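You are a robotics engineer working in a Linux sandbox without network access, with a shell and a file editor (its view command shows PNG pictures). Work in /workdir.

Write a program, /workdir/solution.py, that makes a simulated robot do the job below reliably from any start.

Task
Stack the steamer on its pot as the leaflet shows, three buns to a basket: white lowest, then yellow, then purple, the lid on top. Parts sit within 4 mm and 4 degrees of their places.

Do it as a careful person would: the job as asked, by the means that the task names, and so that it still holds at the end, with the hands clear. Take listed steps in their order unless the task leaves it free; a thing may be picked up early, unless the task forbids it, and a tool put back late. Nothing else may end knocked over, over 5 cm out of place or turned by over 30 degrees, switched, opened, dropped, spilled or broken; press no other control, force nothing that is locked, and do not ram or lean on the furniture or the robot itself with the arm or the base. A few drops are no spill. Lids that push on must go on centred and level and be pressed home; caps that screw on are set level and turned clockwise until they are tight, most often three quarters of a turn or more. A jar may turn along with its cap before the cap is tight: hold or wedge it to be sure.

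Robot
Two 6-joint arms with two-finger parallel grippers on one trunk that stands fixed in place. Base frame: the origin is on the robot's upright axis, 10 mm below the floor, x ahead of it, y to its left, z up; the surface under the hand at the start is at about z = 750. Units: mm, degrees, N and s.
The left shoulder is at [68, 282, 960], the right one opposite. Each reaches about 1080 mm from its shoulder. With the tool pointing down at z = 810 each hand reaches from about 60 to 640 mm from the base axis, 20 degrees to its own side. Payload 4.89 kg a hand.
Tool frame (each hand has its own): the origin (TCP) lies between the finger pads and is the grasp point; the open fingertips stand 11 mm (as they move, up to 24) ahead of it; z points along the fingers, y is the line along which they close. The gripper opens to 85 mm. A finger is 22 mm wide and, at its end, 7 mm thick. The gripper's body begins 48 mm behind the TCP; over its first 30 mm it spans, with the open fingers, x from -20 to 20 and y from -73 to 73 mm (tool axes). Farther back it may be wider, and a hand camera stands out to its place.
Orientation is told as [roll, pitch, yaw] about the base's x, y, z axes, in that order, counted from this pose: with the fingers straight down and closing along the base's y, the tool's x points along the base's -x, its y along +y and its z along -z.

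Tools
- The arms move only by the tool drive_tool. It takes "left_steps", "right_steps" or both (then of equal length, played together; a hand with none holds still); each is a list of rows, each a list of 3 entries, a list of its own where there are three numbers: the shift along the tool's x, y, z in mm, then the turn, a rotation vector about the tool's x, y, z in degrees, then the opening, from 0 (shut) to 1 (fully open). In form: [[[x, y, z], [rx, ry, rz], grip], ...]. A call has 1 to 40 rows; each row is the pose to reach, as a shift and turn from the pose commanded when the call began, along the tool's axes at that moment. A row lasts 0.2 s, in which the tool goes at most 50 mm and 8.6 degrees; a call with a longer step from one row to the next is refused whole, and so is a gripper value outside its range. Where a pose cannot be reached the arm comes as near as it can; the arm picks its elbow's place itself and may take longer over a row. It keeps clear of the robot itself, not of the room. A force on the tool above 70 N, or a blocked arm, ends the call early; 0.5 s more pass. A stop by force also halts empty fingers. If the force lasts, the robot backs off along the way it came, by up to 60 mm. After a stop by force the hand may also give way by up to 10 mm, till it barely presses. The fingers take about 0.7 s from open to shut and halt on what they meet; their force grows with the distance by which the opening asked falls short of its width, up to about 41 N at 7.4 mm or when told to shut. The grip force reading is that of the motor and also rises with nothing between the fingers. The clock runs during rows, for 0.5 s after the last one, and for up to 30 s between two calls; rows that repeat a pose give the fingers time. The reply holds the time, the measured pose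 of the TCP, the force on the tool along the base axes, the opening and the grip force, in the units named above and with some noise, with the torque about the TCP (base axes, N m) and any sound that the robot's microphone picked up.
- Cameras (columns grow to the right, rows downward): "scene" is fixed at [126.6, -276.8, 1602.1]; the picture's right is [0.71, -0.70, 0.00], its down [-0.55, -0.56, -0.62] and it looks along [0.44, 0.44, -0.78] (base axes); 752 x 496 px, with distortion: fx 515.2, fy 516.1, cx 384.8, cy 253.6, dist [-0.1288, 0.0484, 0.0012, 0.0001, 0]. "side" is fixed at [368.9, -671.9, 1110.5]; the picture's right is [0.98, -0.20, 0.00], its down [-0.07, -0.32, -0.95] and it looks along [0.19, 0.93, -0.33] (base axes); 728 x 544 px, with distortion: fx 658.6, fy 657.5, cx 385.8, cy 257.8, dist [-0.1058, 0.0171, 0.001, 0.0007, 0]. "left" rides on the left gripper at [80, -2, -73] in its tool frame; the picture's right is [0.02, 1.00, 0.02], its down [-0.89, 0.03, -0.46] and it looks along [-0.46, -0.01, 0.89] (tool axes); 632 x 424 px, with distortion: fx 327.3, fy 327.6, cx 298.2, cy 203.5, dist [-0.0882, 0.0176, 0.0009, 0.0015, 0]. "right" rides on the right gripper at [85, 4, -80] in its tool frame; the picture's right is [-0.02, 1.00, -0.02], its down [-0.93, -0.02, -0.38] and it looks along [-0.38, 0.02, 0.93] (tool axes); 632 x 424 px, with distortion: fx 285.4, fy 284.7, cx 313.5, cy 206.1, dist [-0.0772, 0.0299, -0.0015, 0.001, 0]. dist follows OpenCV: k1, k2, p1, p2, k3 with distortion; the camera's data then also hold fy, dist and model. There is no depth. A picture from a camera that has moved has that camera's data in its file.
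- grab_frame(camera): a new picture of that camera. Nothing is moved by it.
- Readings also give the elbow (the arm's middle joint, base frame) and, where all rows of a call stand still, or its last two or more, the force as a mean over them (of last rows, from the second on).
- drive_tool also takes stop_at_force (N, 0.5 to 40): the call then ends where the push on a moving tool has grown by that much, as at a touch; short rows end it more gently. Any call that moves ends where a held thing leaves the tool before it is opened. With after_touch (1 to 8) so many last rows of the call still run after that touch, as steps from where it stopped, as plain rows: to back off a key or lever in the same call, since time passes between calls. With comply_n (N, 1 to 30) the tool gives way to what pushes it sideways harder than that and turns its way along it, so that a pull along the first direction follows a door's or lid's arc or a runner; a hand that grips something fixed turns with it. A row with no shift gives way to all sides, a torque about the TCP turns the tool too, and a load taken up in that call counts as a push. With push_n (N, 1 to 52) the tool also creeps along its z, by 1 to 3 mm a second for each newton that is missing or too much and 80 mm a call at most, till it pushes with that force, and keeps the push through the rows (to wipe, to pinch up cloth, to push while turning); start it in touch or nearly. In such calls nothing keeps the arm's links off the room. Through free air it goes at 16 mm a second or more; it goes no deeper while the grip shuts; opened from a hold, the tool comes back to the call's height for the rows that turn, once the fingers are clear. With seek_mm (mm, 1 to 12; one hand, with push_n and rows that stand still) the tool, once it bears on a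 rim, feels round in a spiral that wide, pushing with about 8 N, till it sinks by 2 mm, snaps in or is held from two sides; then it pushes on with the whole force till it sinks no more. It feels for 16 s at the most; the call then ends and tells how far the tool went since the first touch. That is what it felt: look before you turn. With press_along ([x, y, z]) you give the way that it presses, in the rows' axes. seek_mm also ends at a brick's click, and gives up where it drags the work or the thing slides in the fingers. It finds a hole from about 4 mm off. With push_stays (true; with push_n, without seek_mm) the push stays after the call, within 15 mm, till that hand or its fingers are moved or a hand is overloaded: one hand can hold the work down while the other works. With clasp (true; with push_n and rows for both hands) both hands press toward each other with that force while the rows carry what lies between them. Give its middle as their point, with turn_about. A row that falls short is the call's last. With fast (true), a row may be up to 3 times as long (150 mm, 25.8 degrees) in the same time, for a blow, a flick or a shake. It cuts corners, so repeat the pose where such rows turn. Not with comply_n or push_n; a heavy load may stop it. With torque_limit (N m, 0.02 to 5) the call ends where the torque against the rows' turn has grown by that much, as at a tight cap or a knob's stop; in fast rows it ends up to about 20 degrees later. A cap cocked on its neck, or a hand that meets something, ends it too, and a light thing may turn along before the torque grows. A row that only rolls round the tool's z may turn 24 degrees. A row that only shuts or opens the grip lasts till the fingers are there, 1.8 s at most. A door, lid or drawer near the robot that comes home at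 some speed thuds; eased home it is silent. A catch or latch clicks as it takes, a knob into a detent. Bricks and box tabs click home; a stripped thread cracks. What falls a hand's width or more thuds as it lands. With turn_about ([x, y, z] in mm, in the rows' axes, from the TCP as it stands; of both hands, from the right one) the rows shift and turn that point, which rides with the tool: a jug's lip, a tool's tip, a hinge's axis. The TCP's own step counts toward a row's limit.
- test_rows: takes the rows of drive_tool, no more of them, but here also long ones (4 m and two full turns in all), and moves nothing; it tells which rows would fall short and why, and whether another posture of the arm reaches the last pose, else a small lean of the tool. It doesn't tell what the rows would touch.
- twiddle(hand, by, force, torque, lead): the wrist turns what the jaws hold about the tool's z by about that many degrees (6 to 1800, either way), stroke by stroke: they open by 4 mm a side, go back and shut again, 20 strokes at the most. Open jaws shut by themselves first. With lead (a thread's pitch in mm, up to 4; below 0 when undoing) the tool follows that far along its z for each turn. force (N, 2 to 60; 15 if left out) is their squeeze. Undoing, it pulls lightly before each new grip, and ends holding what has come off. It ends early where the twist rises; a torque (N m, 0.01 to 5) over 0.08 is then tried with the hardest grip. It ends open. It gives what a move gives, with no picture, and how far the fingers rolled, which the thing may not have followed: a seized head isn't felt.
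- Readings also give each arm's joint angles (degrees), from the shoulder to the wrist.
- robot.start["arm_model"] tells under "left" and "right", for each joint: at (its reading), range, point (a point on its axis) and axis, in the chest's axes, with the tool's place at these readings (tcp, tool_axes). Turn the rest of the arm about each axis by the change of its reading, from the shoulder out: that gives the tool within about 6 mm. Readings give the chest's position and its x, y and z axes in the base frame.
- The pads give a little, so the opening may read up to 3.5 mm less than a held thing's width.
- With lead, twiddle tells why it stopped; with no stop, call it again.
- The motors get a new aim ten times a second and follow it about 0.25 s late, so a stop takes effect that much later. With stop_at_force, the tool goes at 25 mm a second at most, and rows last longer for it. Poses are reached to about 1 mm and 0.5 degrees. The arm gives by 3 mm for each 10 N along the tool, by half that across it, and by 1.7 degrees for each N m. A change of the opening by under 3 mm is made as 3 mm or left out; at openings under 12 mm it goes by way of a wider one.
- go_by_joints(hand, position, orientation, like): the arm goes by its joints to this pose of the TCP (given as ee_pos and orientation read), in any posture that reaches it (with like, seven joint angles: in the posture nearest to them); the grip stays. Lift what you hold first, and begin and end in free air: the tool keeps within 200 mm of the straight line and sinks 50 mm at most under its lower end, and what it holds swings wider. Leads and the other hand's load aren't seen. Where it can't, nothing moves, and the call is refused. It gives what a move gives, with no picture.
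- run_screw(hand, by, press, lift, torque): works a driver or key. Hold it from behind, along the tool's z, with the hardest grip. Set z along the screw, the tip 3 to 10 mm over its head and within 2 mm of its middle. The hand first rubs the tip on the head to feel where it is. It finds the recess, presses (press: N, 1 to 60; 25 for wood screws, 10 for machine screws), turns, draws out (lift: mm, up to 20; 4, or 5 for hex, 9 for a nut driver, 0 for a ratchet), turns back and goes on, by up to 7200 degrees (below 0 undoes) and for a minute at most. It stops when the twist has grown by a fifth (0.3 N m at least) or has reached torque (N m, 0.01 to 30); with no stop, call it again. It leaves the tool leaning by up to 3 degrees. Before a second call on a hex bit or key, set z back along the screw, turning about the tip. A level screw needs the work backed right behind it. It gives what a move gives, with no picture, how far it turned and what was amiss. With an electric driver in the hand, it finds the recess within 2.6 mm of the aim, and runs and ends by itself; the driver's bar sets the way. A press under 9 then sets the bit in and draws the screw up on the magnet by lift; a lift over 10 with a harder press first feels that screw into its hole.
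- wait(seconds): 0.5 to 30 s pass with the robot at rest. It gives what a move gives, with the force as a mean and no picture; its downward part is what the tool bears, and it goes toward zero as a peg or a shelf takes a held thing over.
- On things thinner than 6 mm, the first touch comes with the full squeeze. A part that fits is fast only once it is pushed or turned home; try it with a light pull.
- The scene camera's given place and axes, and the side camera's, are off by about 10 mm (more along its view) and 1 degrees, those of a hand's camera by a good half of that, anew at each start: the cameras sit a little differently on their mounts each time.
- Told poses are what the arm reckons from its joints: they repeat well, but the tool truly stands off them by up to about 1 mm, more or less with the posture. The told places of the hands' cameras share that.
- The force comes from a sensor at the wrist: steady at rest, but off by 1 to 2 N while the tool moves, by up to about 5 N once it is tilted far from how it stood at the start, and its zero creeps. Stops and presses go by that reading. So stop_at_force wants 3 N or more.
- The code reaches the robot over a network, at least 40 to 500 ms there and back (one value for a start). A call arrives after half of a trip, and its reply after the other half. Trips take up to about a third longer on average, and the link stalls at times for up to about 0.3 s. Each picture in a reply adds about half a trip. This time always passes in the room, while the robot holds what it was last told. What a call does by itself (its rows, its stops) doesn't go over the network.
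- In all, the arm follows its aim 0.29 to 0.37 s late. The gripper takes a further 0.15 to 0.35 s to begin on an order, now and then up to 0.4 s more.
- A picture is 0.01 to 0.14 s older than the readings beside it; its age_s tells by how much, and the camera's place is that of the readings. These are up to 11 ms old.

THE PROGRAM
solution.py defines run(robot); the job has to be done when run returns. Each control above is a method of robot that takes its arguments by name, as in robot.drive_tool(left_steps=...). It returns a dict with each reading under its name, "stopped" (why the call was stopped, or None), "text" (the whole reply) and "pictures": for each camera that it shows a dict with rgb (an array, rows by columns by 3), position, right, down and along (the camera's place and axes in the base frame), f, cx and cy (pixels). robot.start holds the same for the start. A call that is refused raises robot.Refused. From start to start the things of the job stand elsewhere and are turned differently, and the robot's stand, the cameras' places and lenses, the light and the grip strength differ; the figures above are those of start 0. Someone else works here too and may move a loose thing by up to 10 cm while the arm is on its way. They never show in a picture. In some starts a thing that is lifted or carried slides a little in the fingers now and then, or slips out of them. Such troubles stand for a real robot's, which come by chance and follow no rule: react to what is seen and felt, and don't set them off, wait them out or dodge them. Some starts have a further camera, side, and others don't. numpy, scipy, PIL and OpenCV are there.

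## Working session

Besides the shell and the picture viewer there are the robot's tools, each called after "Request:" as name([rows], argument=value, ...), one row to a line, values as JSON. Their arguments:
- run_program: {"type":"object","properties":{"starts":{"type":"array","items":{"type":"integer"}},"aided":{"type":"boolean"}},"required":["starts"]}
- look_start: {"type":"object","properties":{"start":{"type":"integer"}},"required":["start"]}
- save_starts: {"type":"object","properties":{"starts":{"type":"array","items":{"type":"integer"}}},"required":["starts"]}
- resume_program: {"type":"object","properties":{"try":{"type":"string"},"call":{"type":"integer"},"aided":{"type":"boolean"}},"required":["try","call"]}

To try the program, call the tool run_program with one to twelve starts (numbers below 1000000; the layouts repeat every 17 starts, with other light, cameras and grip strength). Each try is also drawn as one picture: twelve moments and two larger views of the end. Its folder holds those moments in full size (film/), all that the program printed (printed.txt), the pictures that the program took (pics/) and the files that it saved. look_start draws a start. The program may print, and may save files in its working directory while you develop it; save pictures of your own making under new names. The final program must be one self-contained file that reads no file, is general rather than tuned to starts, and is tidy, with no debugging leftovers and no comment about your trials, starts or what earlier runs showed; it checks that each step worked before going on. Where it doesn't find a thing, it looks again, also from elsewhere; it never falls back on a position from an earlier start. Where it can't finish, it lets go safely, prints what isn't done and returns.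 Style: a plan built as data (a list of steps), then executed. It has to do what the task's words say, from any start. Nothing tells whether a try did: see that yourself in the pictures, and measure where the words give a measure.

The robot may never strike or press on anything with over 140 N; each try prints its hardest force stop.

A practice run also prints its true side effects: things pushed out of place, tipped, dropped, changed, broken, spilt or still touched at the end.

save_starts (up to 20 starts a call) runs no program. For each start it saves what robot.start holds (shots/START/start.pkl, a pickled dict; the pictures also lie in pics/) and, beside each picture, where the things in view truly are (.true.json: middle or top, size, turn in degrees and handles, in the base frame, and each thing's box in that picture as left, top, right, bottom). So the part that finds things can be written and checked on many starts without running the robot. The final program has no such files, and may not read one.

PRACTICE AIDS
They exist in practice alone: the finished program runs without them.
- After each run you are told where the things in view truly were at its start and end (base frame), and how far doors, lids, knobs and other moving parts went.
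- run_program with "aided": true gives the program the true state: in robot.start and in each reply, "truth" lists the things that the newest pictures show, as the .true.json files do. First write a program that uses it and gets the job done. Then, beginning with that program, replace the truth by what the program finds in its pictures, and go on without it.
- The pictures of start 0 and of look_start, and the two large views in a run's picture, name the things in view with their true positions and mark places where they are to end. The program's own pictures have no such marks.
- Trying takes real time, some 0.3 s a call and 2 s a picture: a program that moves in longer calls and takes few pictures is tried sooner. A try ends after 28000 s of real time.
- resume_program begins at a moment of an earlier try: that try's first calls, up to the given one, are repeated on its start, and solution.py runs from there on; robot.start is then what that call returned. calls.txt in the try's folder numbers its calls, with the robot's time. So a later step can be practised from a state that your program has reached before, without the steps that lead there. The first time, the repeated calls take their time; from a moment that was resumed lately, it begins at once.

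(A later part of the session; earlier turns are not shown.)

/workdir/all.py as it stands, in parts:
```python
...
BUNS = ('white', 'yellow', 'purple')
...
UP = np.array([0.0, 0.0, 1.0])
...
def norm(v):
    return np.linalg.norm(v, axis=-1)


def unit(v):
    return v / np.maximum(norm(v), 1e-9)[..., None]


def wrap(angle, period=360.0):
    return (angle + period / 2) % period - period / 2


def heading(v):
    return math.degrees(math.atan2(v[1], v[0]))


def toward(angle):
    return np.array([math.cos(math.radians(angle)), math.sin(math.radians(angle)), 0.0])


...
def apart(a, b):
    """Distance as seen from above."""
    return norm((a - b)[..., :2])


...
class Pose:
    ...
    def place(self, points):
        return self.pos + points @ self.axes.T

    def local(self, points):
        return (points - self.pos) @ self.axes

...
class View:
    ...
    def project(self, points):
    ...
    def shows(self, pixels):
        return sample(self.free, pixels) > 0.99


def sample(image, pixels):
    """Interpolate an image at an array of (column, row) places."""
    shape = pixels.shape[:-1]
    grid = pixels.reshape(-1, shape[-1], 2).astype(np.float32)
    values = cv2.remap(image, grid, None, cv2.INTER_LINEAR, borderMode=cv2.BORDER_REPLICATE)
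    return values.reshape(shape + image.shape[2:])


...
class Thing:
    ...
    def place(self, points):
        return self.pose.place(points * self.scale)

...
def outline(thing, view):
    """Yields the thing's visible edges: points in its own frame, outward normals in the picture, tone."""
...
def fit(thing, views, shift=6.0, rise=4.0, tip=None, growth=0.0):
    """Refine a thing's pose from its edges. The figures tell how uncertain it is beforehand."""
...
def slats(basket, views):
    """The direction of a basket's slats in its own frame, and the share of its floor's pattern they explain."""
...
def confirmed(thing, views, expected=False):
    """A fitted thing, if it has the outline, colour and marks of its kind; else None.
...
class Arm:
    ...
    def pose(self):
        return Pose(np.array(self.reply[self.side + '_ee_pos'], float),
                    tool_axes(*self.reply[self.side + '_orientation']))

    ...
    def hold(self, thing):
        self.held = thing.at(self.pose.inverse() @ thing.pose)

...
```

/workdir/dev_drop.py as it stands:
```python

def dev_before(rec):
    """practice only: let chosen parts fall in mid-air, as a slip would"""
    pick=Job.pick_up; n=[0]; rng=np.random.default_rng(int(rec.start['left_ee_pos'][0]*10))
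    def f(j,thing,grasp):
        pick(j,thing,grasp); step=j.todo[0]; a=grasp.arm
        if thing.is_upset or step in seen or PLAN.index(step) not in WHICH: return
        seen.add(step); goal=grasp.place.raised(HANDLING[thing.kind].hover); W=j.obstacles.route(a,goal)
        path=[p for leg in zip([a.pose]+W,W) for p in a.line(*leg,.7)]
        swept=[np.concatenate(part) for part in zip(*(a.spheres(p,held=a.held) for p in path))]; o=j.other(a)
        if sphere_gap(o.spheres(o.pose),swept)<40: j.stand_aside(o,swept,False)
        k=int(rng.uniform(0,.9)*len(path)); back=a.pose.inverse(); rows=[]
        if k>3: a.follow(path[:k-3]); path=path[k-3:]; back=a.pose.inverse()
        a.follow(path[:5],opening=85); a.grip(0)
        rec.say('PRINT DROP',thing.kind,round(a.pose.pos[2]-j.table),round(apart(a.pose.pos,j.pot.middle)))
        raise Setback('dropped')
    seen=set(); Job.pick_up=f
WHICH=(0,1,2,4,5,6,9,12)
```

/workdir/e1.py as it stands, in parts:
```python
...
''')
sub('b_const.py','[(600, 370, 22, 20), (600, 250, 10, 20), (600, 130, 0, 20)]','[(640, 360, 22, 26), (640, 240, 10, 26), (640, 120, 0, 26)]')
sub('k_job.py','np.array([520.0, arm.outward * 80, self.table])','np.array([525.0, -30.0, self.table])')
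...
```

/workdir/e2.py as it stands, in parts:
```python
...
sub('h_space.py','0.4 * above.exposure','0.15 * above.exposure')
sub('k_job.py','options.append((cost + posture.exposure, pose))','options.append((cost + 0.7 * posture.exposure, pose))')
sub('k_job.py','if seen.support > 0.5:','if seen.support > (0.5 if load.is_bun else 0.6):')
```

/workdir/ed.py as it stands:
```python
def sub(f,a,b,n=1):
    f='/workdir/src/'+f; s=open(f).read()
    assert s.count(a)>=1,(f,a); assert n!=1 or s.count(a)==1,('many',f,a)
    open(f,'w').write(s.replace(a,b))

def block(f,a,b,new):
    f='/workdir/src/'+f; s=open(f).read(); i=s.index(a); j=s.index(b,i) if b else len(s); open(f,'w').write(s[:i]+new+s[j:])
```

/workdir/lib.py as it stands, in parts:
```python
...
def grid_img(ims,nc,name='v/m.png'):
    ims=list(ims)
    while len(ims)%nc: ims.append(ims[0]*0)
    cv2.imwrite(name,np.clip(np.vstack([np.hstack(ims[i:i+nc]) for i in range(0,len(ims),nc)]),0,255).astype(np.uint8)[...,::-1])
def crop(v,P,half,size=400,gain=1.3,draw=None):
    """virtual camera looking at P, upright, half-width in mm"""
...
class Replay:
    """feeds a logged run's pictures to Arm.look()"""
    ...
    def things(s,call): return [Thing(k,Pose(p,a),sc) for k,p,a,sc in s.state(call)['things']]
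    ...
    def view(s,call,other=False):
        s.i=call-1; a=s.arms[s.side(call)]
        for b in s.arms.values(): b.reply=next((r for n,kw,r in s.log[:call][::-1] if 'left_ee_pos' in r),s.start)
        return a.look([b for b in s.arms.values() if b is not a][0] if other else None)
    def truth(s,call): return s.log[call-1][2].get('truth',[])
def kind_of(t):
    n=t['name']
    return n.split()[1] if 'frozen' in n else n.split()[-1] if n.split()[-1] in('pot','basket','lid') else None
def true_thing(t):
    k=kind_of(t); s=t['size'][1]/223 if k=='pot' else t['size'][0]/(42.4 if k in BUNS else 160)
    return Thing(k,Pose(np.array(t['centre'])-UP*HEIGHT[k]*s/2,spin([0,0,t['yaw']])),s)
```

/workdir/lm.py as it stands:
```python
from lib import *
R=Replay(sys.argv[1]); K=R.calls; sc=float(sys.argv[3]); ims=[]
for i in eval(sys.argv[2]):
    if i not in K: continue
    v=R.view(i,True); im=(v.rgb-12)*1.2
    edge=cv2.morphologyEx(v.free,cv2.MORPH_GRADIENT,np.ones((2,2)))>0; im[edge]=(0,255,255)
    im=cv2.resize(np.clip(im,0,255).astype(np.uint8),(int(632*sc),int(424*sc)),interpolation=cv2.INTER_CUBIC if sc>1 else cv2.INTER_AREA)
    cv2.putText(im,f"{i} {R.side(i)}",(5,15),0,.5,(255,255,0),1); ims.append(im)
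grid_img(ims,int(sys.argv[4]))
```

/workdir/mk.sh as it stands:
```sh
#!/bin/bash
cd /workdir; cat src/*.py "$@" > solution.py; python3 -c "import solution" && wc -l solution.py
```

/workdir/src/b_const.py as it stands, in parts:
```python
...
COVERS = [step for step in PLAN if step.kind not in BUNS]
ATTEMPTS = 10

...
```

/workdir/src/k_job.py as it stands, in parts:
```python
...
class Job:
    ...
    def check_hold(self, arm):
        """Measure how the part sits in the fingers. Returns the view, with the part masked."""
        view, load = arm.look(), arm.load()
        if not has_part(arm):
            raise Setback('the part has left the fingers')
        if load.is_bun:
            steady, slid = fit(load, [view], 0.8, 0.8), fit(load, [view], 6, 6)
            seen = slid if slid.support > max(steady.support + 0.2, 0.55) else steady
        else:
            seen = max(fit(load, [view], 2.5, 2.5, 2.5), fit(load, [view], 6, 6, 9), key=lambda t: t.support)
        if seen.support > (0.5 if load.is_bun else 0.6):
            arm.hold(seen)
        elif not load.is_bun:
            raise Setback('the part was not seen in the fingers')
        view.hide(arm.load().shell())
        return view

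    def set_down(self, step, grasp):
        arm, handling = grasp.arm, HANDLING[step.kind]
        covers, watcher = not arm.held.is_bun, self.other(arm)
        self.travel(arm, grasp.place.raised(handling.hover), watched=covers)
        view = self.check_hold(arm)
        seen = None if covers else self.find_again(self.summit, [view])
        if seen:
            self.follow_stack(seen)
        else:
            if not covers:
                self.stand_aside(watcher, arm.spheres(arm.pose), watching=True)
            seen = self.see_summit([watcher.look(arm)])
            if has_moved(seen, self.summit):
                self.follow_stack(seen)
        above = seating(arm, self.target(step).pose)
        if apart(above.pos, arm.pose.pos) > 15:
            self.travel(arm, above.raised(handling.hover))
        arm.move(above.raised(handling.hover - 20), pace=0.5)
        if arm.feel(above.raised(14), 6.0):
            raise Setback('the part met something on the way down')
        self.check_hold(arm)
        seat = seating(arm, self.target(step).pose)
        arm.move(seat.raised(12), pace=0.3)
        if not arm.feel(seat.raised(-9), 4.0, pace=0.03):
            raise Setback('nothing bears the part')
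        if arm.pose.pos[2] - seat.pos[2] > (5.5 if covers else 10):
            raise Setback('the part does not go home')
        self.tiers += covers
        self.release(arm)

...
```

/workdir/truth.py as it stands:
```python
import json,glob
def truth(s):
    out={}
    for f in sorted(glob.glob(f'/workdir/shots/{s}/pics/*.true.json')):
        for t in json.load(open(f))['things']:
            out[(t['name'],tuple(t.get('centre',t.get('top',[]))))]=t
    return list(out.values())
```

```bash
cd /workdir && cat > t32.py <<'E'
from lib import *
import re
for d in sorted(glob.glob('runs/018*')+glob.glob('runs/014*')):
    R=Replay(d[5:]); out=[]
    for l in open(d+'/trace.txt'):
        if ' hold ' in l and 'yaw' in l:
            c=int(l.split()[0]); th=R.things(c)[-1]; v=R.view(c)
            t=min([t for t in R.truth(c) if kind_of(t)=='basket'],key=lambda t:norm(th.middle-t['centre']))
            e0=wrap(heading(th.pose.axes[:,0])-t['yaw'],180); a,s=slats(th,[v]); out.append(f"{e0:.1f}>{wrap(e0+a,180):.1f}({s:.2f})")
    print(d[5:],' '.join(out))
E
python3 t32.py; grep -E 'grip|feel' runs/018_start208/trace.txt | python3 -c "
import sys,re,numpy as np
for l in sys.stdin:
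    f=np.array(re.findall(r'\[([^]]*)\]',l)[-1].split(),float)
    if np.linalg.norm(f)>2.5: print(l.strip())"
```

```text
014_start104 -0.2>-0.0(0.70) -0.8>-0.6(0.73) 1.0>0.1(0.62) 0.7>-0.2(0.62) -0.2>-0.2(0.00) -0.3>-0.3(0.00)
014_start105 -1.0>-0.6(0.73) -0.7>0.2(0.77) -0.2>-0.1(0.69) -0.6>-0.5(0.80) -0.5>-0.2(0.69) -0.5>-0.2(0.78)
014_start111 1.1>-0.7(0.76) 1.3>0.1(0.76) 0.1>-0.3(0.74) 0.6>0.4(0.83) 0.2>-1.1(0.69) 0.3>0.2(0.82)
014_start113 0.6>0.3(0.79) 0.1>-0.0(0.83) 0.3>0.0(0.78) 0.9>0.7(0.82) 0.5>0.3(0.74) -0.0>-0.2(0.81)
014_start117 -1.0>-0.8(0.80) -0.4>-0.2(0.81) -0.2>-0.1(0.74) 0.3>0.4(0.82) 1.3>1.3(0.00) 1.4>1.4(0.00)
014_start118 1.8>0.6(0.74) 1.3>0.4(0.76) -0.1>-0.2(0.79) 0.3>0.4(0.80) -1.0>-0.1(0.68) -1.0>-0.0(0.74)
018_start208 0.0>0.2(0.82) -0.5>-0.4(0.84) -2.2>1.1(0.59) -2.8>0.6(0.61) -0.1>0.2(0.43) -0.5>-0.2(0.44) -0.0>-0.1(0.69) 0.5>0.3(0.81)
018_start209 0.3>0.5(0.81) -0.2>-0.1(0.84) 1.6>0.6(0.76) 1.0>0.1(0.81) -0.9>0.0(0.70) -0.4>0.5(0.77)
018_start210 0.6>1.0(0.35) -0.0>-0.1(0.52) 3.2>0.2(0.74) 3.2>0.1(0.78) 0.2>0.6(0.75) 0.2>0.9(0.79) 0.3>0.4(0.83) -0.1>0.0(0.84)
018_start211 -0.8>0.0(0.71) -1.2>-0.4(0.73) -0.6>-0.7(0.81) -0.1>-0.1(0.83) -1.4>-0.4(0.57) -1.5>-0.5(0.76)
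018_start212 -0.8>0.1(0.68) -0.3>0.8(0.72) 0.4>1.3(0.74) 0.5>0.4(0.80) 0.0>0.0(0.71) -0.5>-0.4(0.82)
018_start214 -3.2>-0.4(0.69) -3.1>-0.1(0.75) 2.5>0.5(0.73) 2.0>-0.1(0.78) -0.9>0.0(0.68) -1.4>-0.3(0.74)
018_start217 -0.0>-0.2(0.82) 0.5>0.4(0.84) -1.0>-0.8(0.77) -0.5>-0.3(0.82) -0.1>-0.2(0.81) 0.3>0.2(0.85)
90 191s grip 0.00 42.10 37.10 [ 0.6 -0.9  2.7]
130 283s grip 0.00 43.70 36.40 [0.1 0.1 2.7]
321 725s grip 0.00 42.50 36.50 [-0.5 -0.5  2.6]
343 786s grip 0.00 41.70 36.40 [-1.   1.2  4.3]
```

```bash
cd /workdir && cat > t33.py <<'E'
from lib import *
for d in sorted(glob.glob('runs/'+sys.argv[1]+'*')):
    R=Replay(d[5:]); seen=[]; out=[]
    for c in R.calls:
        held=any(0<a and a<60 for a in [next(r for n,kw,r in R.log[:c][::-1] if 'left_opening' in r)[h+'_finger_force']-5 for h in('left','right')])
        for t in R.truth(c):
            if 'centre' not in t: continue
            p=np.array(t['centre']); 
            if p[2]>815 and kind_of(t): continue
            m=[s for s in seen if s[0]==t['name'] and norm(s[1]-p)<25]
            if not m: seen.append([t['name'],p,c]); continue
            s=min(m,key=lambda s:norm(s[1]-p))
            if norm(s[1]-p)>1.8: out.append(f"{t['name'][-12:]} {s[2]}-{c} {p-s[1]}")
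            s[1:]=p,c
    print(d[5:],out)
E
python3 t33.py 018; python3 t33.py 014
```

```text
018_start208 ['n purple bun 340-346 [-5. -1.  0.]', 'en bun board 340-360 [-5. -1.  0.]']
018_start209 []
018_start210 []
018_start211 []
018_start212 []
018_start214 ['n yellow bun 233-235 [2. 0. 0.]', 'tea towel 255-270 [ 0. -1. -2.]', 'n yellow bun 235-382 [-1. -1.  3.]', 'n yellow bun 391-402 [ 3.  1. -3.]']
018_start217 []
014_start104 []
014_start105 []
014_start111 []
014_start113 []
014_start117 []
014_start118 []
```

```bash
cd /workdir && awk '$1>=336 && $1<=350' runs/018_start208/trace.txt | cut -c1-150; python3 lm.py 018_start208 '[340,346]' .9 2
```

```text
337 768s  again basket [ 0.7 -0.2  1.2] 0.83 | err [ 0.6  0.1 -0.4] tilt 0.4/0 yaw 0.3
337 768s sits basket [ 0.7 -0.2  1.2] 0.83 -0.09 | err [ 0.6  0.1 -0.4] tilt 0.4/0 yaw 0.3
337 768s sits purple [-1.   0.9  0.9] 0.98  | err [-0.2  0.5  0.5] tilt 0.0/0
337 768s ==  purple bun in basket 3 270
337 768s choose [ 511. -110.  763.] left 36 [ -0.  10. -45.] [  0.  10. -55.]
338 773s aside right [ 740. -350. 1068.] 82 21
340 778s  again purple [ 1.  -0.6 -0.3] 0.95 | err [ 2.1 -1.3 -1.9] tilt 0.0/18
340 778s approach [ 512.1 -110.3  763.1] | err [ 2.1 -1.3 -1.9] tilt 0.0/18
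342 784s feel False [ 0.9 -0.4 -0.3] [0.2 0.  0.3]
343 786s grip 0.00 41.70 36.40 [-1.   1.2  4.3]
346 794s hold [ 0.1 -0.3  0.3] [ 0. -0.  0.] 0.86 | err [ 2.  -2.3 -2.1] tilt 0.8/16
346 794s  again basket [ 0.1 -0.6 -1.9] 0.93 | err [ 0.7 -0.4 -2.3] tilt 0.2/0 yaw 0.4
348 799s feel False [-0.1  0.6  0.4] [-0.2  0.7 -0.2]
349 799s hold [-0.1  0.1  0.1] [-0.  0. -0.] 0.86 | err [ 2.1 -2.3 -2.1] tilt 0.8/16
```

View /workdir/v/m.png

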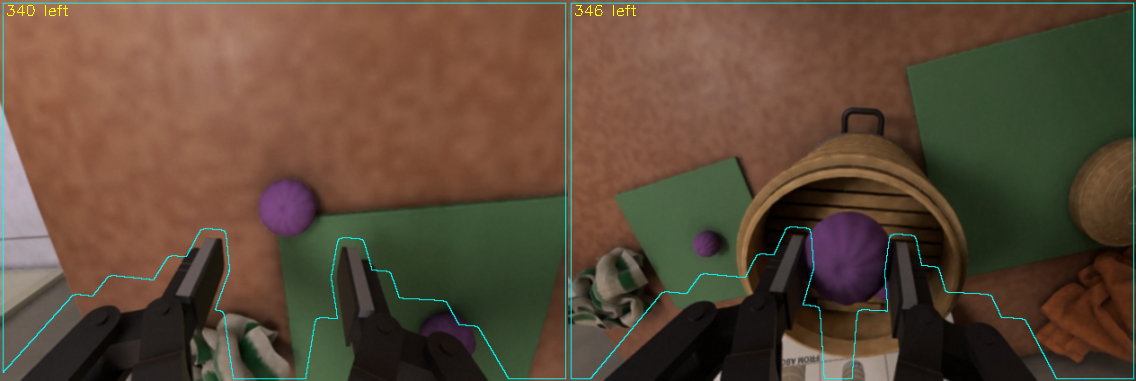

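```bash
cd /workdir && cat > t34.py <<'E'
from lib import *
R=Replay('018_start214'); ims=[]
for c in (135,138):
    v=R.view(c); th=R.things(c)[-1]; t=true_thing(min([t for t in R.truth(c) if kind_of(t)==th.kind],key=lambda t:norm(th.middle-t['centre'])))
    print(c,[round(fit(x,[v],.8,.8).support,2) for x in (t,th)])
    ims+=[crop(v,t.middle,40,300,1.8),crop(v,t.middle,40,300,1.8,[(x.place(next(outline(x,v))[0]),col) for x,col in((t,(0,255,0)),(th,(255,0,0)))])]
grid_img(ims,4)
E
python3 t34.py
```

```text
135 [np.float64(0.79), np.float64(0.86)]
138 [np.float64(0.5), np.float64(0.81)]
```

View /workdir/v/m.png

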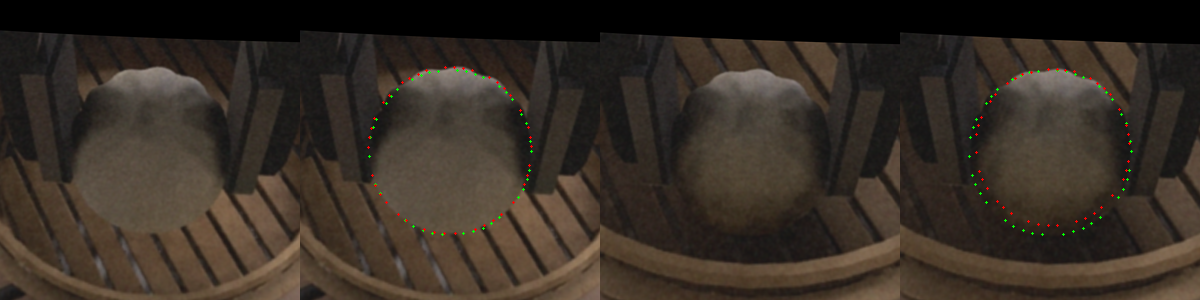

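```bash
cd /workdir && awk '$1>=84 && $1<=125' runs/018_start212/trace.txt | cut -c1-140; cat > acc.py <<'E'
from lib import *
# accuracy of the final stack from the logged truth
for d in sorted(glob.glob('runs/'+sys.argv[1]+'*')):
    R=Replay(d[5:]); B={}
    for c in R.calls:
        T=R.truth(c); pots=[t for t in T if kind_of(t)=='pot']
        if pots: pot=true_thing(pots[0])
        for t in T:
            if kind_of(t) in BUNS and c>60 and apart(pot.middle,np.array(t['centre']))<60:
                l=pot.pose.local(np.array(t['centre'])); B[(kind_of(t),round((heading(l)-30)/120)%3)]=min(norm((l-toward(a)*36*pot.scale)[:2]) for a in(30,150,270))
    print(d[5:],np.array(list(B.values())).round(1))
E
python3 acc.py 018; python3 acc.py 014
```

```text
85 185s  again basket [-1.9 -0.8  0.5] 0.86 | err [-0.5  0.9 -0.1] tilt 0.2/0 yaw 0.4
85 185s sits basket [-1.9 -0.8  0.5] 0.86 0.86 | err [-0.5  0.9 -0.1] tilt 0.2/0 yaw 0.4
85 185s ==  white bun in basket 1 150
85 185s choose [519. -67. 759.] right 23 [  0. -10.  30.] [ -0. -10.  37.]
87 191s  again white [ 0.2 -0.3 -0.3] 0.95 | err [0.6 0.2 1.1] tilt 0.0/16
87 191s approach [519.6 -66.8 758.9] | err [0.6 0.2 1.1] tilt 0.0/16
89 196s feel False [-0.1 -0.1 -0.4] [ 0.3 -0.1  0.2]
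90 199s grip 0.00 44.40 35.40 [-0.4  0.1 -0.3]
92 205s aside left [ 739.  351. 1061.] 129 22
94 210s hold [0.6 1.  0.4] [-0. -0.  0.] 0.68 | err [ 0.9 -0.7  0.7] tilt 0.4/16
94 210s  again basket [-0.6  0.2 -0.4] 0.96 | err [-1.1  1.1 -0.5] tilt 0.1/0 yaw 0.3
96 215s feel False [-1.2  0.2  0. ] [-0.2 -0.4 -0.4]
97 215s hold [-0.2 -0.  -0.3] [ 0. -0. -0.] 0.86 | err [ 0.1 -0.2  0.8] tilt 0.4/16
99 220s feel True [ 0.6 -0.1 13.9] [-0.1  0.   1. ]
100 222s grip 52.40 52.80 0.10 [-0.4 -0.2 -0.9]
105 231s  again basket [ 0.3 -0.3 -0.3] 0.89 | err [-0.7  0.8 -0.8] tilt 0.3/0 yaw 0.4
105 231s sits basket [ 0.3 -0.3 -0.3] 0.89 0.91 | err [-0.7  0.8 -0.8] tilt 0.3/0 yaw 0.4
105 231s MISSED white [-2.6  1.6  0.1] 0.96  | err [-0.  -0.1 -0.7] tilt 0.0/0
105 231s ==  white bun in basket 1 150
105 231s choose [713. 111. 842.] left 34 [  -0.   30. -135.] [   0.   30. -143.]
106 236s aside right [ 740. -280. 1061.] 163 0
108 242s  again white [ 0.5 -0.7  0.2] 0.69 | err [ 0.4 -0.8 -0.5] tilt 0.0/0
108 242s approach [713.4 110.2 842.3] | err [ 0.4 -0.8 -0.5] tilt 0.0/0
110 247s feel False [ 0.4 -0.3  1. ] [-0.5 -0.1 -0.3]
111 249s grip 0.00 44.10 35.60 [0.  0.  0.3]
114 254s hold [ 0.3  0.4 -0.2] [-0.  0. -0.] 0.52 | err [ 0.2 -0.3  0.5] tilt 0.1/0
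114 254s  again basket [ 0.3 -1.2  0.2] 0.86 | err [ 0.1 -0.1 -0.6] tilt 2.9/0 yaw 0.1
116 259s feel False [-0.3  0.1  0.4] [0.1 0.2 0.4]
117 259s hold [0. 0. 0.] [0. 0. 0.] 0.52 | err [-0.3  0.2  0.8] tilt 0.2/0
119 265s feel True [0.  0.1 9.6] [ 1.2 -0.4  1. ]
120 267s grip 52.10 52.80 0.00 [-0.5 -0.2 -0.7]
125 278s  again basket [0.1 1.2 0.5] 0.90 | err [-0.5  0.8 -0.1] tilt 0.4/0 yaw 0.5
125 278s sits basket [0.1 1.2 0.5] 0.90 0.92 | err [-0.5  0.8 -0.1] tilt 0.4/0 yaw 0.5
125 278s sits white [-0.4 -0.9  0.2] 0.98  | err [-0.3  0.5  0.1] tilt 0.0/0
125 278s ==  white bun in basket 1 270
125 278s choose [ 516. -169.  762.] right 17 [-0. 20. 90.] [ -0.  20. -23.]
018_start208 [0.2 1.5 1.1 0.2 1.1 0.3 1.6 0.4 1.1]
018_start209 [0.4 0.7 1.1 1.8 1.9 1.4 1.8 1.6 2.4]
018_start210 [2.1 1.6 0.8 0.9 1.1 1.2 1.1 0.7 1.2]
018_start211 [0.3 1.1 1.1 0.3 0.3 0.9 0.3 2.2 0.7]
018_start212 [2.9 2.2 2.6 1.5 2.1 2.1 2.9 1.8 1.5]
018_start214 [0.6 1.5 1.3 1.  1.1 0.9 2.9 1.1 2.3]
018_start217 [0.8 0.5 0.6 1.4 0.9 1.3 1.2 0.9 1.4]
014_start104 [1.2 0.8 1.1 1.2 2.  1.7 2.2 2.7 0.6]
014_start105 [0.6 0.2 1.  1.4 1.4 0.9 1.4 2.2 0.9]
014_start111 [0.2 1.7 2.8 1.6 1.  1.5 1.6 0.8 2.5]
014_start113 [1.  1.9 0.8 0.6 0.9 0.8 1.7 0.6 1.5]
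014_start117 [2.  1.9 0.8 1.2 1.1 0.7 2.4 1.6 0.8]
014_start118 [2.2 1.6 1.4 1.5 2.5 1.4 1.6 2.4 1.4]
```

```bash
cd /workdir && cat > t35.py <<'E'
from lib import *
ims=[]
for d in sorted(glob.glob('runs/018*')+glob.glob('runs/014*'))[:12]:
    R=Replay(d[5:]); best=None
    for c in R.calls[:40]:
        for t in R.truth(c):
            if 'leaflet' in t['name']:
                v=R.view(c); P=np.array(t['centre']); Q=P+np.array([a*toward(t['yaw'])*170+b*UP*100 for a in(-1,-.5,0,.5,1) for b in(-1,0,1)])
                s=v.shows(v.project(Q)).mean()-norm(P-v.pos)/5000
                if best is None or s>best[0]: best=(s,v,P)
    im=crop(best[1],best[2],200,420,1.0)[70:350]; im=np.clip(im*(230/np.percentile(im,90)),0,255); ims.append(im)
grid_img(ims,3)
E
python3 t35.py
```

```text
(no output)
```

View /workdir/v/m.png

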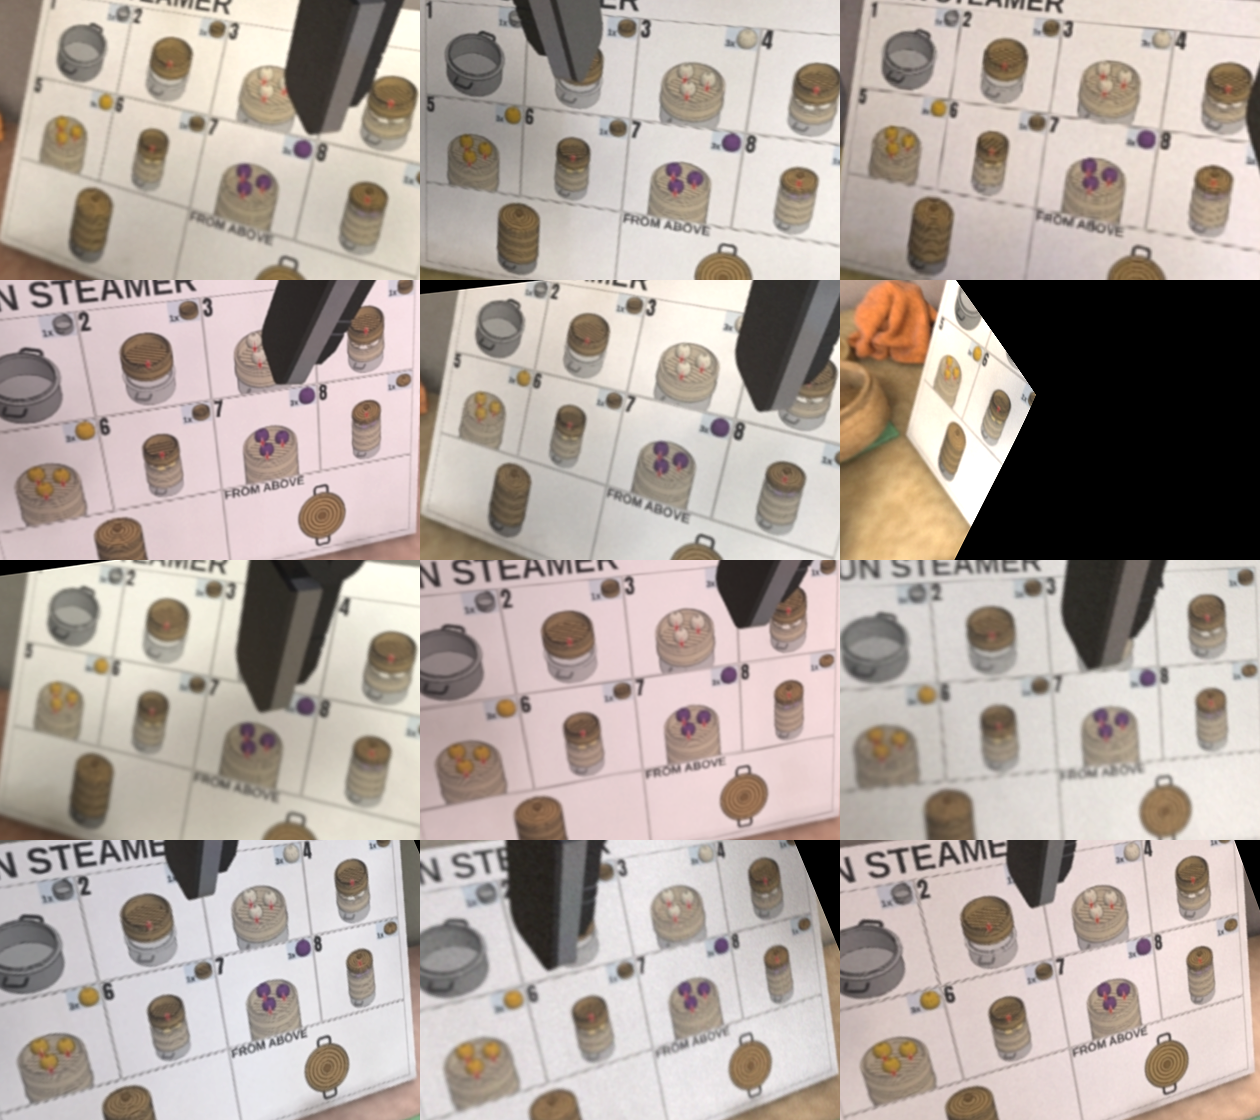

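View /workdir/runs/018_start212/film.png

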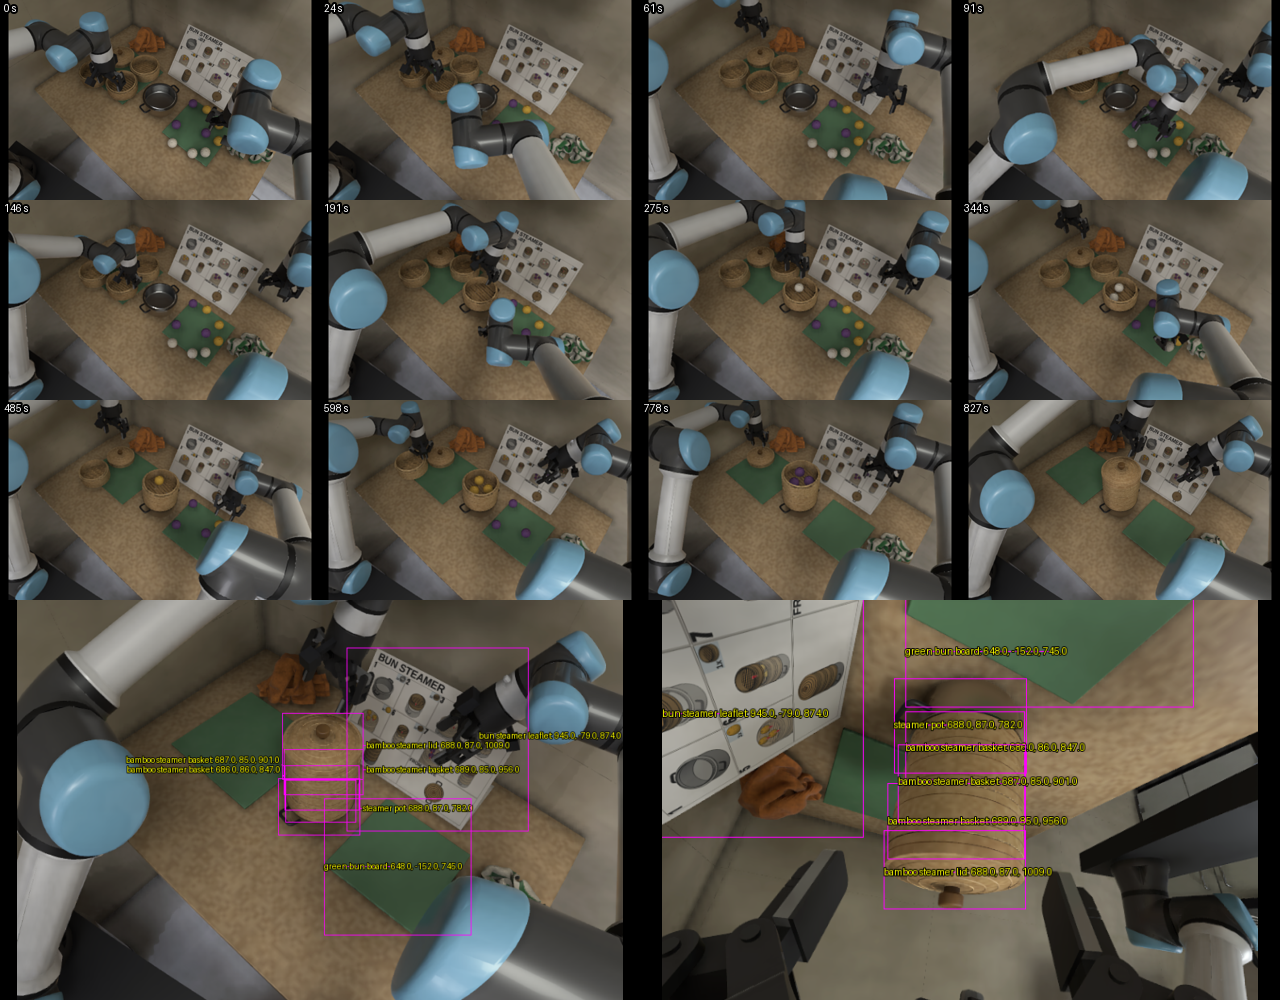

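```bash
cd /workdir && cat > t36.py <<'E'
from lib import *
ims=[]; ref=None; sift=cv2.SIFT_create()
def flat(v,t):
    P=np.array(t['centre']); r=toward(t['yaw']); back=toward(t['yaw']+90); u=unit(UP*math.cos(.35)+back*math.sin(.35))
    x=np.arange(-230,230,.5); y=np.arange(150,-150,-.5)
    px=v.project(P+x[None,:,None]*r+y[:,None,None]*u); im=sample(v.rgb,px)*v.shows(px)[...,None]
    return np.clip(im*230/max(np.percentile(im,90),1),0,255).astype(np.uint8),v.shows(px)[100:450,100:700].mean()
D=sorted(glob.glob('runs/018*')+glob.glob('runs/014*')); D=D[9:10]+D[:9]+D[10:]
for d in D[:12]:
    R=Replay(d[5:]); best=None
    for c in R.calls[:40]:
        for t in R.truth(c):
            if 'leaflet' in t['name']:
                v=R.view(c); im,s=flat(v,t); s-=norm(t['centre']-v.pos)/3000
                if best is None or s>best[0]: best=(s,im)
    im=best[1]; k,f=sift.detectAndCompute(cv2.cvtColor(im,cv2.COLOR_RGB2GRAY),None)
    if ref is None: ref=(k,f)
    m=[a for a,b in cv2.BFMatcher().knnMatch(f,ref[1],2) if a.distance<.8*b.distance]
    H,_=cv2.findHomography(np.float32([k[a.queryIdx].pt for a in m]),np.float32([ref[0][a.trainIdx].pt for a in m]),cv2.RANSAC,4)
    w=cv2.warpPerspective(im,H,(920,600)); ims.append(w[110:420,450:650])
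grid_img(ims,6)
E
python3 t36.py
```

```text
(no output)
```

View /workdir/v/m.png

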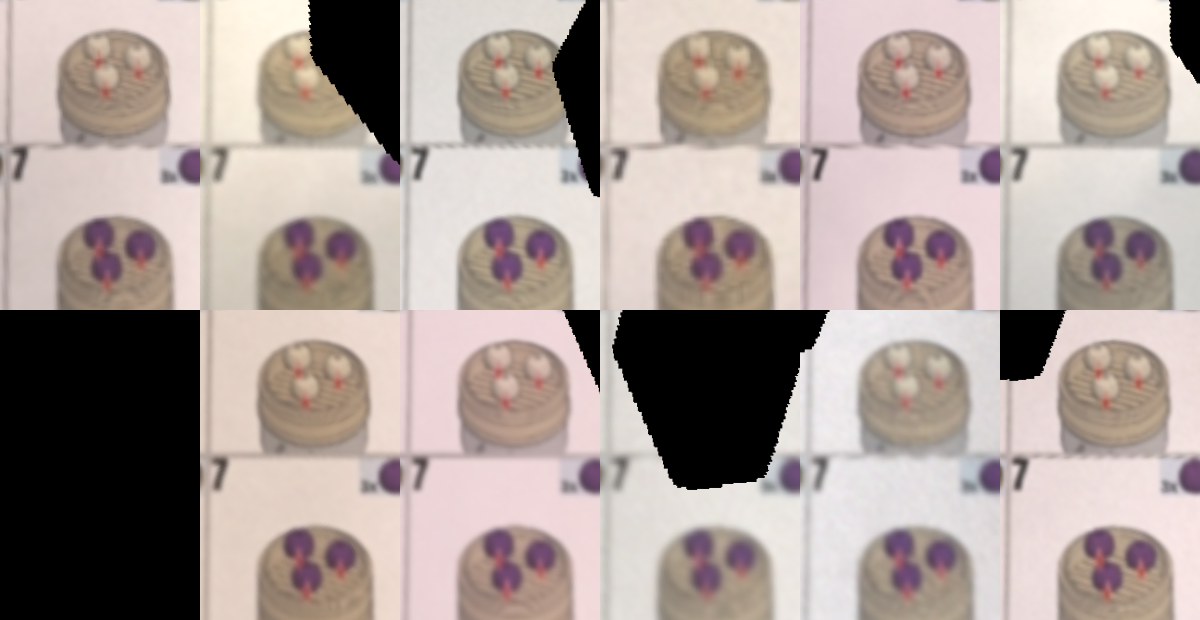

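```bash
cd /workdir && cat > e3.py <<'E'
from ed import *
sub('k_job.py','''            arm.hold(seen)
''','''            arm.hold(confirmed(seen, [view], expected=True) or seen)
''')
sub('k_job.py','''        self.check_hold(arm)
        seat =''','''        if covers:
            self.check_hold(arm)
        seat =''')
sub('b_const.py','ATTEMPTS = 10','ATTEMPTS = 12')
E
python3 e3.py && ./mk.sh dev_trace.py dev_drop.py
```

```text
1645 solution.py
```

Request:
run_program(starts=[107,108,114,205,213], aided=true)

```text
start 107: the program ran to its end; ended at 1413 s after 772 calls; force stops 0; side effects: bs bun01 on the floor; picture: runs/019_start107/film.png
truly, at the start (base frame, mm): steamer pot middle [622.0, 191.0, 776.0], turned -88.0 degrees; bamboo steamer basket middle [606.0, 372.0, 774.0], turned 13.0 degrees; frozen white bun middle [428.0, -12.0, 751.0], turned -85.0 degrees; frozen white bun middle [602.0, -71.0, 760.0], turned 37.0 degrees; frozen white bun middle [586.0, -155.0, 760.0], turned 158.0 degrees; bamboo steamer basket middle [498.0, 530.0, 774.0], turned 80.0 degrees; frozen yellow bun middle [766.0, 69.0, 760.0], turned -141.0 degrees; frozen yellow bun middle [655.0, -158.0, 760.0], turned 160.0 degrees; frozen yellow bun middle [724.0, -141.0, 760.0], turned 139.0 degrees; bamboo steamer basket middle [789.0, 411.0, 774.0], turned -8.0 degrees; frozen purple bun middle [735.0, -83.0, 760.0], turned -84.0 degrees; frozen purple bun middle [664.0, -40.0, 760.0], turned 159.0 degrees; frozen purple bun middle [703.0, 56.0, 760.0], turned 114.0 degrees; bamboo steamer lid middle [739.0, 609.0, 772.0], turned -134.0 degrees; green basket board middle [677.0, 485.0, 738.0], turned -78.0 degrees; green bun board middle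 [668.0, -55.0, 738.0], turned -90.0 degrees
truly, at the end (base frame, mm): steamer pot middle [622.0, 191.0, 776.0], turned -88.0 degrees; bamboo steamer basket middle [621.0, 190.0, 842.0], turned -88.0 degrees; frozen white bun middle [639.0, 225.0, 842.0], turned -53.0 degrees; frozen white bun middle [-288.0, -356.0, 11.0], turned 147.0 degrees; frozen white bun middle [583.0, 189.0, 842.0], turned 141.0 degrees; bamboo steamer basket middle [498.0, 530.0, 774.0], turned 80.0 degrees; frozen yellow bun middle [766.0, 69.0, 760.0], turned -141.0 degrees; frozen yellow bun middle [655.0, -158.0, 760.0], turned 160.0 degrees; frozen yellow bun middle [724.0, -141.0, 760.0], turned 139.0 degrees; bamboo steamer basket middle [789.0, 411.0, 774.0], turned -8.0 degrees; frozen purple bun middle [735.0, -83.0, 760.0], turned -84.0 degrees; frozen purple bun middle [664.0, -40.0, 760.0], turned 159.0 degrees; frozen purple bun middle [703.0, 56.0, 760.0], turned 114.0 degrees; bamboo steamer lid middle [739.0, 609.0, 772.0], turned -134.0 degrees; tea towel middle [740.0, -292.0, 758.0], its own corners [[710.0, -218.0, 735.0], [670.0, -294.0, 745.0], [795.0, -347.0, 756.0], [742.0, -346.0, 803.0]], 15% lying open; green bun board middle [668.0, -55.0, 738.0], turned -90.0 degrees

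start 108: the program ran to its end; ended at 1980 s after 1012 calls; force stops 0; side effects: none; picture: runs/019_start108/film.png
truly, at the start (base frame, mm): steamer pot middle [654.0, 19.0, 785.0], turned -114.0 degrees; bamboo steamer basket middle [870.0, 394.0, 785.0], turned 101.0 degrees; frozen white bun middle [565.0, -102.0, 771.0], turned 19.0 degrees; frozen white bun middle [772.0, -144.0, 771.0], turned -52.0 degrees; frozen white bun middle [634.0, -143.0, 771.0], turned -144.0 degrees; bamboo steamer basket middle [690.0, 415.0, 785.0], turned 38.0 degrees; frozen yellow bun middle [645.0, -216.0, 771.0], turned -49.0 degrees; frozen yellow bun middle [751.0, -220.0, 771.0], turned 31.0 degrees; frozen yellow bun middle [544.0, -245.0, 771.0], turned 34.0 degrees; bamboo steamer basket middle [872.0, 213.0, 785.0], turned -21.0 degrees; frozen purple bun middle [529.0, -307.0, 771.0], turned 119.0 degrees; frozen purple bun middle [730.0, -299.0, 771.0], turned -133.0 degrees; frozen purple bun middle [632.0, -301.0, 771.0], turned -31.0 degrees; bamboo steamer lid middle [676.0, 234.0, 783.0], turned 125.0 degrees; green bun board middle [652.0, -203.0, 750.0], turned -96.0 degrees; tea towel middle [669.0, -462.0, 771.0], its own corners [[656.0, -382.0, 747.0], [600.0, -448.0, 758.0], [711.0, -527.0, 769.0], [659.0, -515.0, 815.0]], 15% lying open
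truly, at the end (base frame, mm): steamer pot middle [653.0, 19.0, 785.0], turned -114.0 degrees; bamboo steamer basket middle [654.0, 18.0, 950.0], turned 66.0 degrees; frozen white bun middle [658.0, -17.0, 846.0], turned 51.0 degrees; frozen white bun middle [621.0, 34.0, 846.0], turned -120.0 degrees; frozen white bun middle [683.0, 41.0, 846.0], turned -123.0 degrees; bamboo steamer basket middle [655.0, 19.0, 898.0], turned 67.0 degrees; frozen yellow bun middle [684.0, 41.0, 898.0], turned 52.0 degrees; frozen yellow bun middle [621.0, 32.0, 898.0], turned 156.0 degrees; frozen yellow bun middle [659.0, -18.0, 898.0], turned 70.0 degrees; bamboo steamer basket middle [654.0, 19.0, 846.0], turned -114.0 degrees; frozen purple bun middle [657.0, -18.0, 950.0], turned 173.0 degrees; frozen purple bun middle [621.0, 33.0, 950.0], turned 40.0 degrees; frozen purple bun middle [682.0, 39.0, 950.0], turned 5.0 degrees; bamboo steamer lid middle [654.0, 18.0, 1000.0], turned 101.0 degrees; bun steamer leaflet middle [946.0, -132.0, 879.0], turned -102.0 degrees; green bun board middle [652.0, -203.0, 750.0], turned -96.0 degrees

start 114: the program ran to its end; ended at 1649 s after 855 calls; force stops 0; side effects: none; picture: runs/019_start114/film.png
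truly, at the start (base frame, mm): steamer pot middle [607.0, 204.0, 767.0], turned -82.0 degrees; bamboo steamer basket middle [692.0, 606.0, 766.0], turned 116.0 degrees; frozen white bun middle [538.0, 95.0, 751.0], turned 178.0 degrees; frozen white bun middle [589.0, 27.0, 753.0], turned 54.0 degrees; frozen white bun middle [694.0, -49.0, 753.0], turned -12.0 degrees; bamboo steamer basket middle [551.0, 381.0, 766.0], turned -100.0 degrees; frozen yellow bun middle [670.0, -97.0, 753.0], turned -60.0 degrees; frozen yellow bun middle [513.0, -149.0, 753.0], turned -94.0 degrees; frozen yellow bun middle [736.0, -145.0, 753.0], turned 1.0 degrees; bamboo steamer basket middle [749.0, 414.0, 766.0], turned -10.0 degrees; frozen purple bun middle [486.0, -26.0, 753.0], turned -121.0 degrees; frozen purple bun middle [586.0, -44.0, 753.0], turned -9.0 degrees; frozen purple bun middle [726.0, 46.0, 753.0], turned 85.0 degrees; bamboo steamer lid middle [516.0, 589.0, 764.0], turned -78.0 degrees; tea towel middle [672.0, -286.0, 755.0], its own corners [[645.0, -210.0, 732.0], [603.0, -285.0, 742.0], [726.0, -343.0, 753.0], [673.0, -340.0, 800.0]], 15% lying open; green bun board middle [610.0, -46.0, 735.0], turned -92.0 degrees
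truly, at the end (base frame, mm): steamer pot middle [607.0, 205.0, 767.0], turned -81.0 degrees; bamboo steamer basket middle [606.0, 205.0, 922.0], turned 103.0 degrees; frozen white bun middle [627.0, 179.0, 824.0], turned -48.0 degrees; frozen white bun middle [618.0, 237.0, 824.0], turned 92.0 degrees; frozen white bun middle [572.0, 200.0, 824.0], turned -36.0 degrees; bamboo steamer basket middle [606.0, 205.0, 824.0], turned -81.0 degrees; frozen yellow bun middle [572.0, 199.0, 873.0], turned -11.0 degrees; frozen yellow bun middle [615.0, 237.0, 873.0], turned 36.0 degrees; frozen yellow bun middle [627.0, 180.0, 873.0], turned 12.0 degrees; bamboo steamer basket middle [605.0, 205.0, 873.0], turned 101.0 degrees; frozen purple bun middle [571.0, 197.0, 922.0], turned -127.0 degrees; frozen purple bun middle [613.0, 235.0, 922.0], turned 26.0 degrees; frozen purple bun middle [627.0, 181.0, 922.0], turned -5.0 degrees; bamboo steamer lid middle [607.0, 204.0, 969.0], turned -40.0 degrees; green bun board middle [614.0, -44.0, 735.0], turned -92.0 degrees; bun steamer leaflet middle [887.0, 80.0, 863.0], turned -91.0 degrees

start 205: the program ran to its end; ended at 1751 s after 781 calls; force stops 0; side effects: none; picture: runs/019_start205/film.png
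truly, at the start (base frame, mm): steamer pot middle [668.0, 146.0, 775.0], turned -96.0 degrees; bamboo steamer basket middle [823.0, 314.0, 774.0], turned 15.0 degrees; frozen white bun middle [566.0, -158.0, 761.0], turned -10.0 degrees; frozen white bun middle [663.0, -49.0, 761.0], turned -51.0 degrees; frozen white bun middle [799.0, -90.0, 761.0], turned 135.0 degrees; bamboo steamer basket middle [682.0, 525.0, 774.0], turned -13.0 degrees; frozen yellow bun middle [648.0, -198.0, 761.0], turned 129.0 degrees; frozen yellow bun middle [683.0, 2.0, 761.0], turned 30.0 degrees; frozen yellow bun middle [798.0, 5.0, 761.0], turned 145.0 degrees; bamboo steamer basket middle [865.0, 503.0, 774.0], turned 125.0 degrees; frozen purple bun middle [550.0, -41.0, 761.0], turned 108.0 degrees; frozen purple bun middle [606.0, 44.0, 761.0], turned -144.0 degrees; frozen purple bun middle [780.0, -173.0, 761.0], turned 156.0 degrees; bamboo steamer lid middle [641.0, 353.0, 772.0], turned -156.0 degrees; green basket board middle [759.0, 416.0, 741.0], turned -102.0 degrees; green bun board middle [672.0, -90.0, 741.0], turned -95.0 degrees
truly, at the end (base frame, mm): steamer pot middle [672.0, 154.0, 775.0], turned -90.0 degrees; bamboo steamer basket middle [671.0, 155.0, 834.0], turned 92.0 degrees; frozen white bun middle [690.0, 125.0, 834.0], turned 124.0 degrees; frozen white bun middle [688.0, 185.0, 834.0], turned 102.0 degrees; frozen white bun middle [637.0, 154.0, 834.0], turned 104.0 degrees; bamboo steamer basket middle [672.0, 155.0, 885.0], turned -90.0 degrees; frozen yellow bun middle [637.0, -238.0, 757.0], turned -166.0 degrees; frozen yellow bun middle [799.0, -87.0, 764.0], turned -95.0 degrees; frozen yellow bun middle [791.0, -3.0, 761.0],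 turned 144.0 degrees; bamboo steamer basket middle [865.0, 503.0, 774.0], turned 125.0 degrees; frozen purple bun middle [533.0, -43.0, 758.0], turned 105.0 degrees; frozen purple bun middle [575.0, 84.0, 753.0], turned 139.0 degrees; frozen purple bun middle [780.0, -173.0, 761.0], turned 156.0 degrees; bamboo steamer lid middle [641.0, 353.0, 772.0], turned -156.0 degrees; bun steamer leaflet middle [967.0, 13.0, 870.0], turned -99.0 degrees; green bun board middle [672.0, -90.0, 741.0], turned -95.0 degrees

start 213: the program ran to its end; ended at 1663 s after 860 calls; force stops 0; side effects: none; picture: runs/019_start213/film.png
truly, at the start (base frame, mm): steamer pot middle [773.0, 93.0, 780.0], turned -117.0 degrees; bamboo steamer basket middle [908.0, 448.0, 780.0], turned 87.0 degrees; frozen white bun middle [725.0, -94.0, 766.0], turned 121.0 degrees; frozen white bun middle [705.0, -185.0, 766.0], turned -152.0 degrees; frozen white bun middle [827.0, -187.0, 766.0], turned 6.0 degrees; bamboo steamer basket middle [719.0, 496.0, 777.0], turned 134.0 degrees; frozen yellow bun middle [685.0, -270.0, 766.0], turned -88.0 degrees; frozen yellow bun middle [653.0, -87.0, 766.0], turned 50.0 degrees; frozen yellow bun middle [840.0, -309.0, 758.0], turned -176.0 degrees; bamboo steamer basket middle [774.0, 284.0, 780.0], turned -14.0 degrees; frozen purple bun middle [598.0, -252.0, 766.0], turned -9.0 degrees; frozen purple bun middle [637.0, -140.0, 766.0], turned 120.0 degrees; frozen purple bun middle [890.0, -92.0, 758.0], turned -174.0 degrees; bamboo steamer lid middle [939.0, 271.0, 778.0], turned 12.0 degrees; green basket board middle [854.0, 355.0, 747.0], turned -89.0 degrees; tea towel middle [740.0, -430.0, 767.0], its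 own corners [[729.0, -350.0, 744.0], [672.0, -414.0, 754.0], [780.0, -496.0, 766.0], [728.0, -482.0, 812.0]], 15% lying open
truly, at the end (base frame, mm): steamer pot middle [773.0, 93.0, 780.0], turned -117.0 degrees; bamboo steamer basket middle [772.0, 91.0, 889.0], turned 64.0 degrees; frozen white bun middle [774.0, 57.0, 839.0], turned -8.0 degrees; frozen white bun middle [742.0, 108.0, 839.0], turned 57.0 degrees; frozen white bun middle [801.0, 110.0, 839.0], turned -30.0 degrees; bamboo steamer basket middle [773.0, 92.0, 939.0], turned 64.0 degrees; frozen yellow bun middle [742.0, 106.0, 889.0], turned 125.0 degrees; frozen yellow bun middle [775.0, 56.0, 889.0], turned 93.0 degrees; frozen yellow bun middle [801.0, 109.0, 889.0], turned -129.0 degrees; bamboo steamer basket middle [772.0, 92.0, 839.0], turned -116.0 degrees; frozen purple bun middle [742.0, 108.0, 939.0], turned -80.0 degrees; frozen purple bun middle [802.0, 111.0, 939.0], turned -176.0 degrees; frozen purple bun middle [775.0, 57.0, 939.0], turned 170.0 degrees; bamboo steamer lid middle [773.0, 92.0, 987.0], turned 46.0 degrees; green bun board middle [724.0, -172.0, 747.0], turned -104.0 degrees; bun steamer leaflet middle [1040.0, -109.0, 876.0], turned -106.0 degrees
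```

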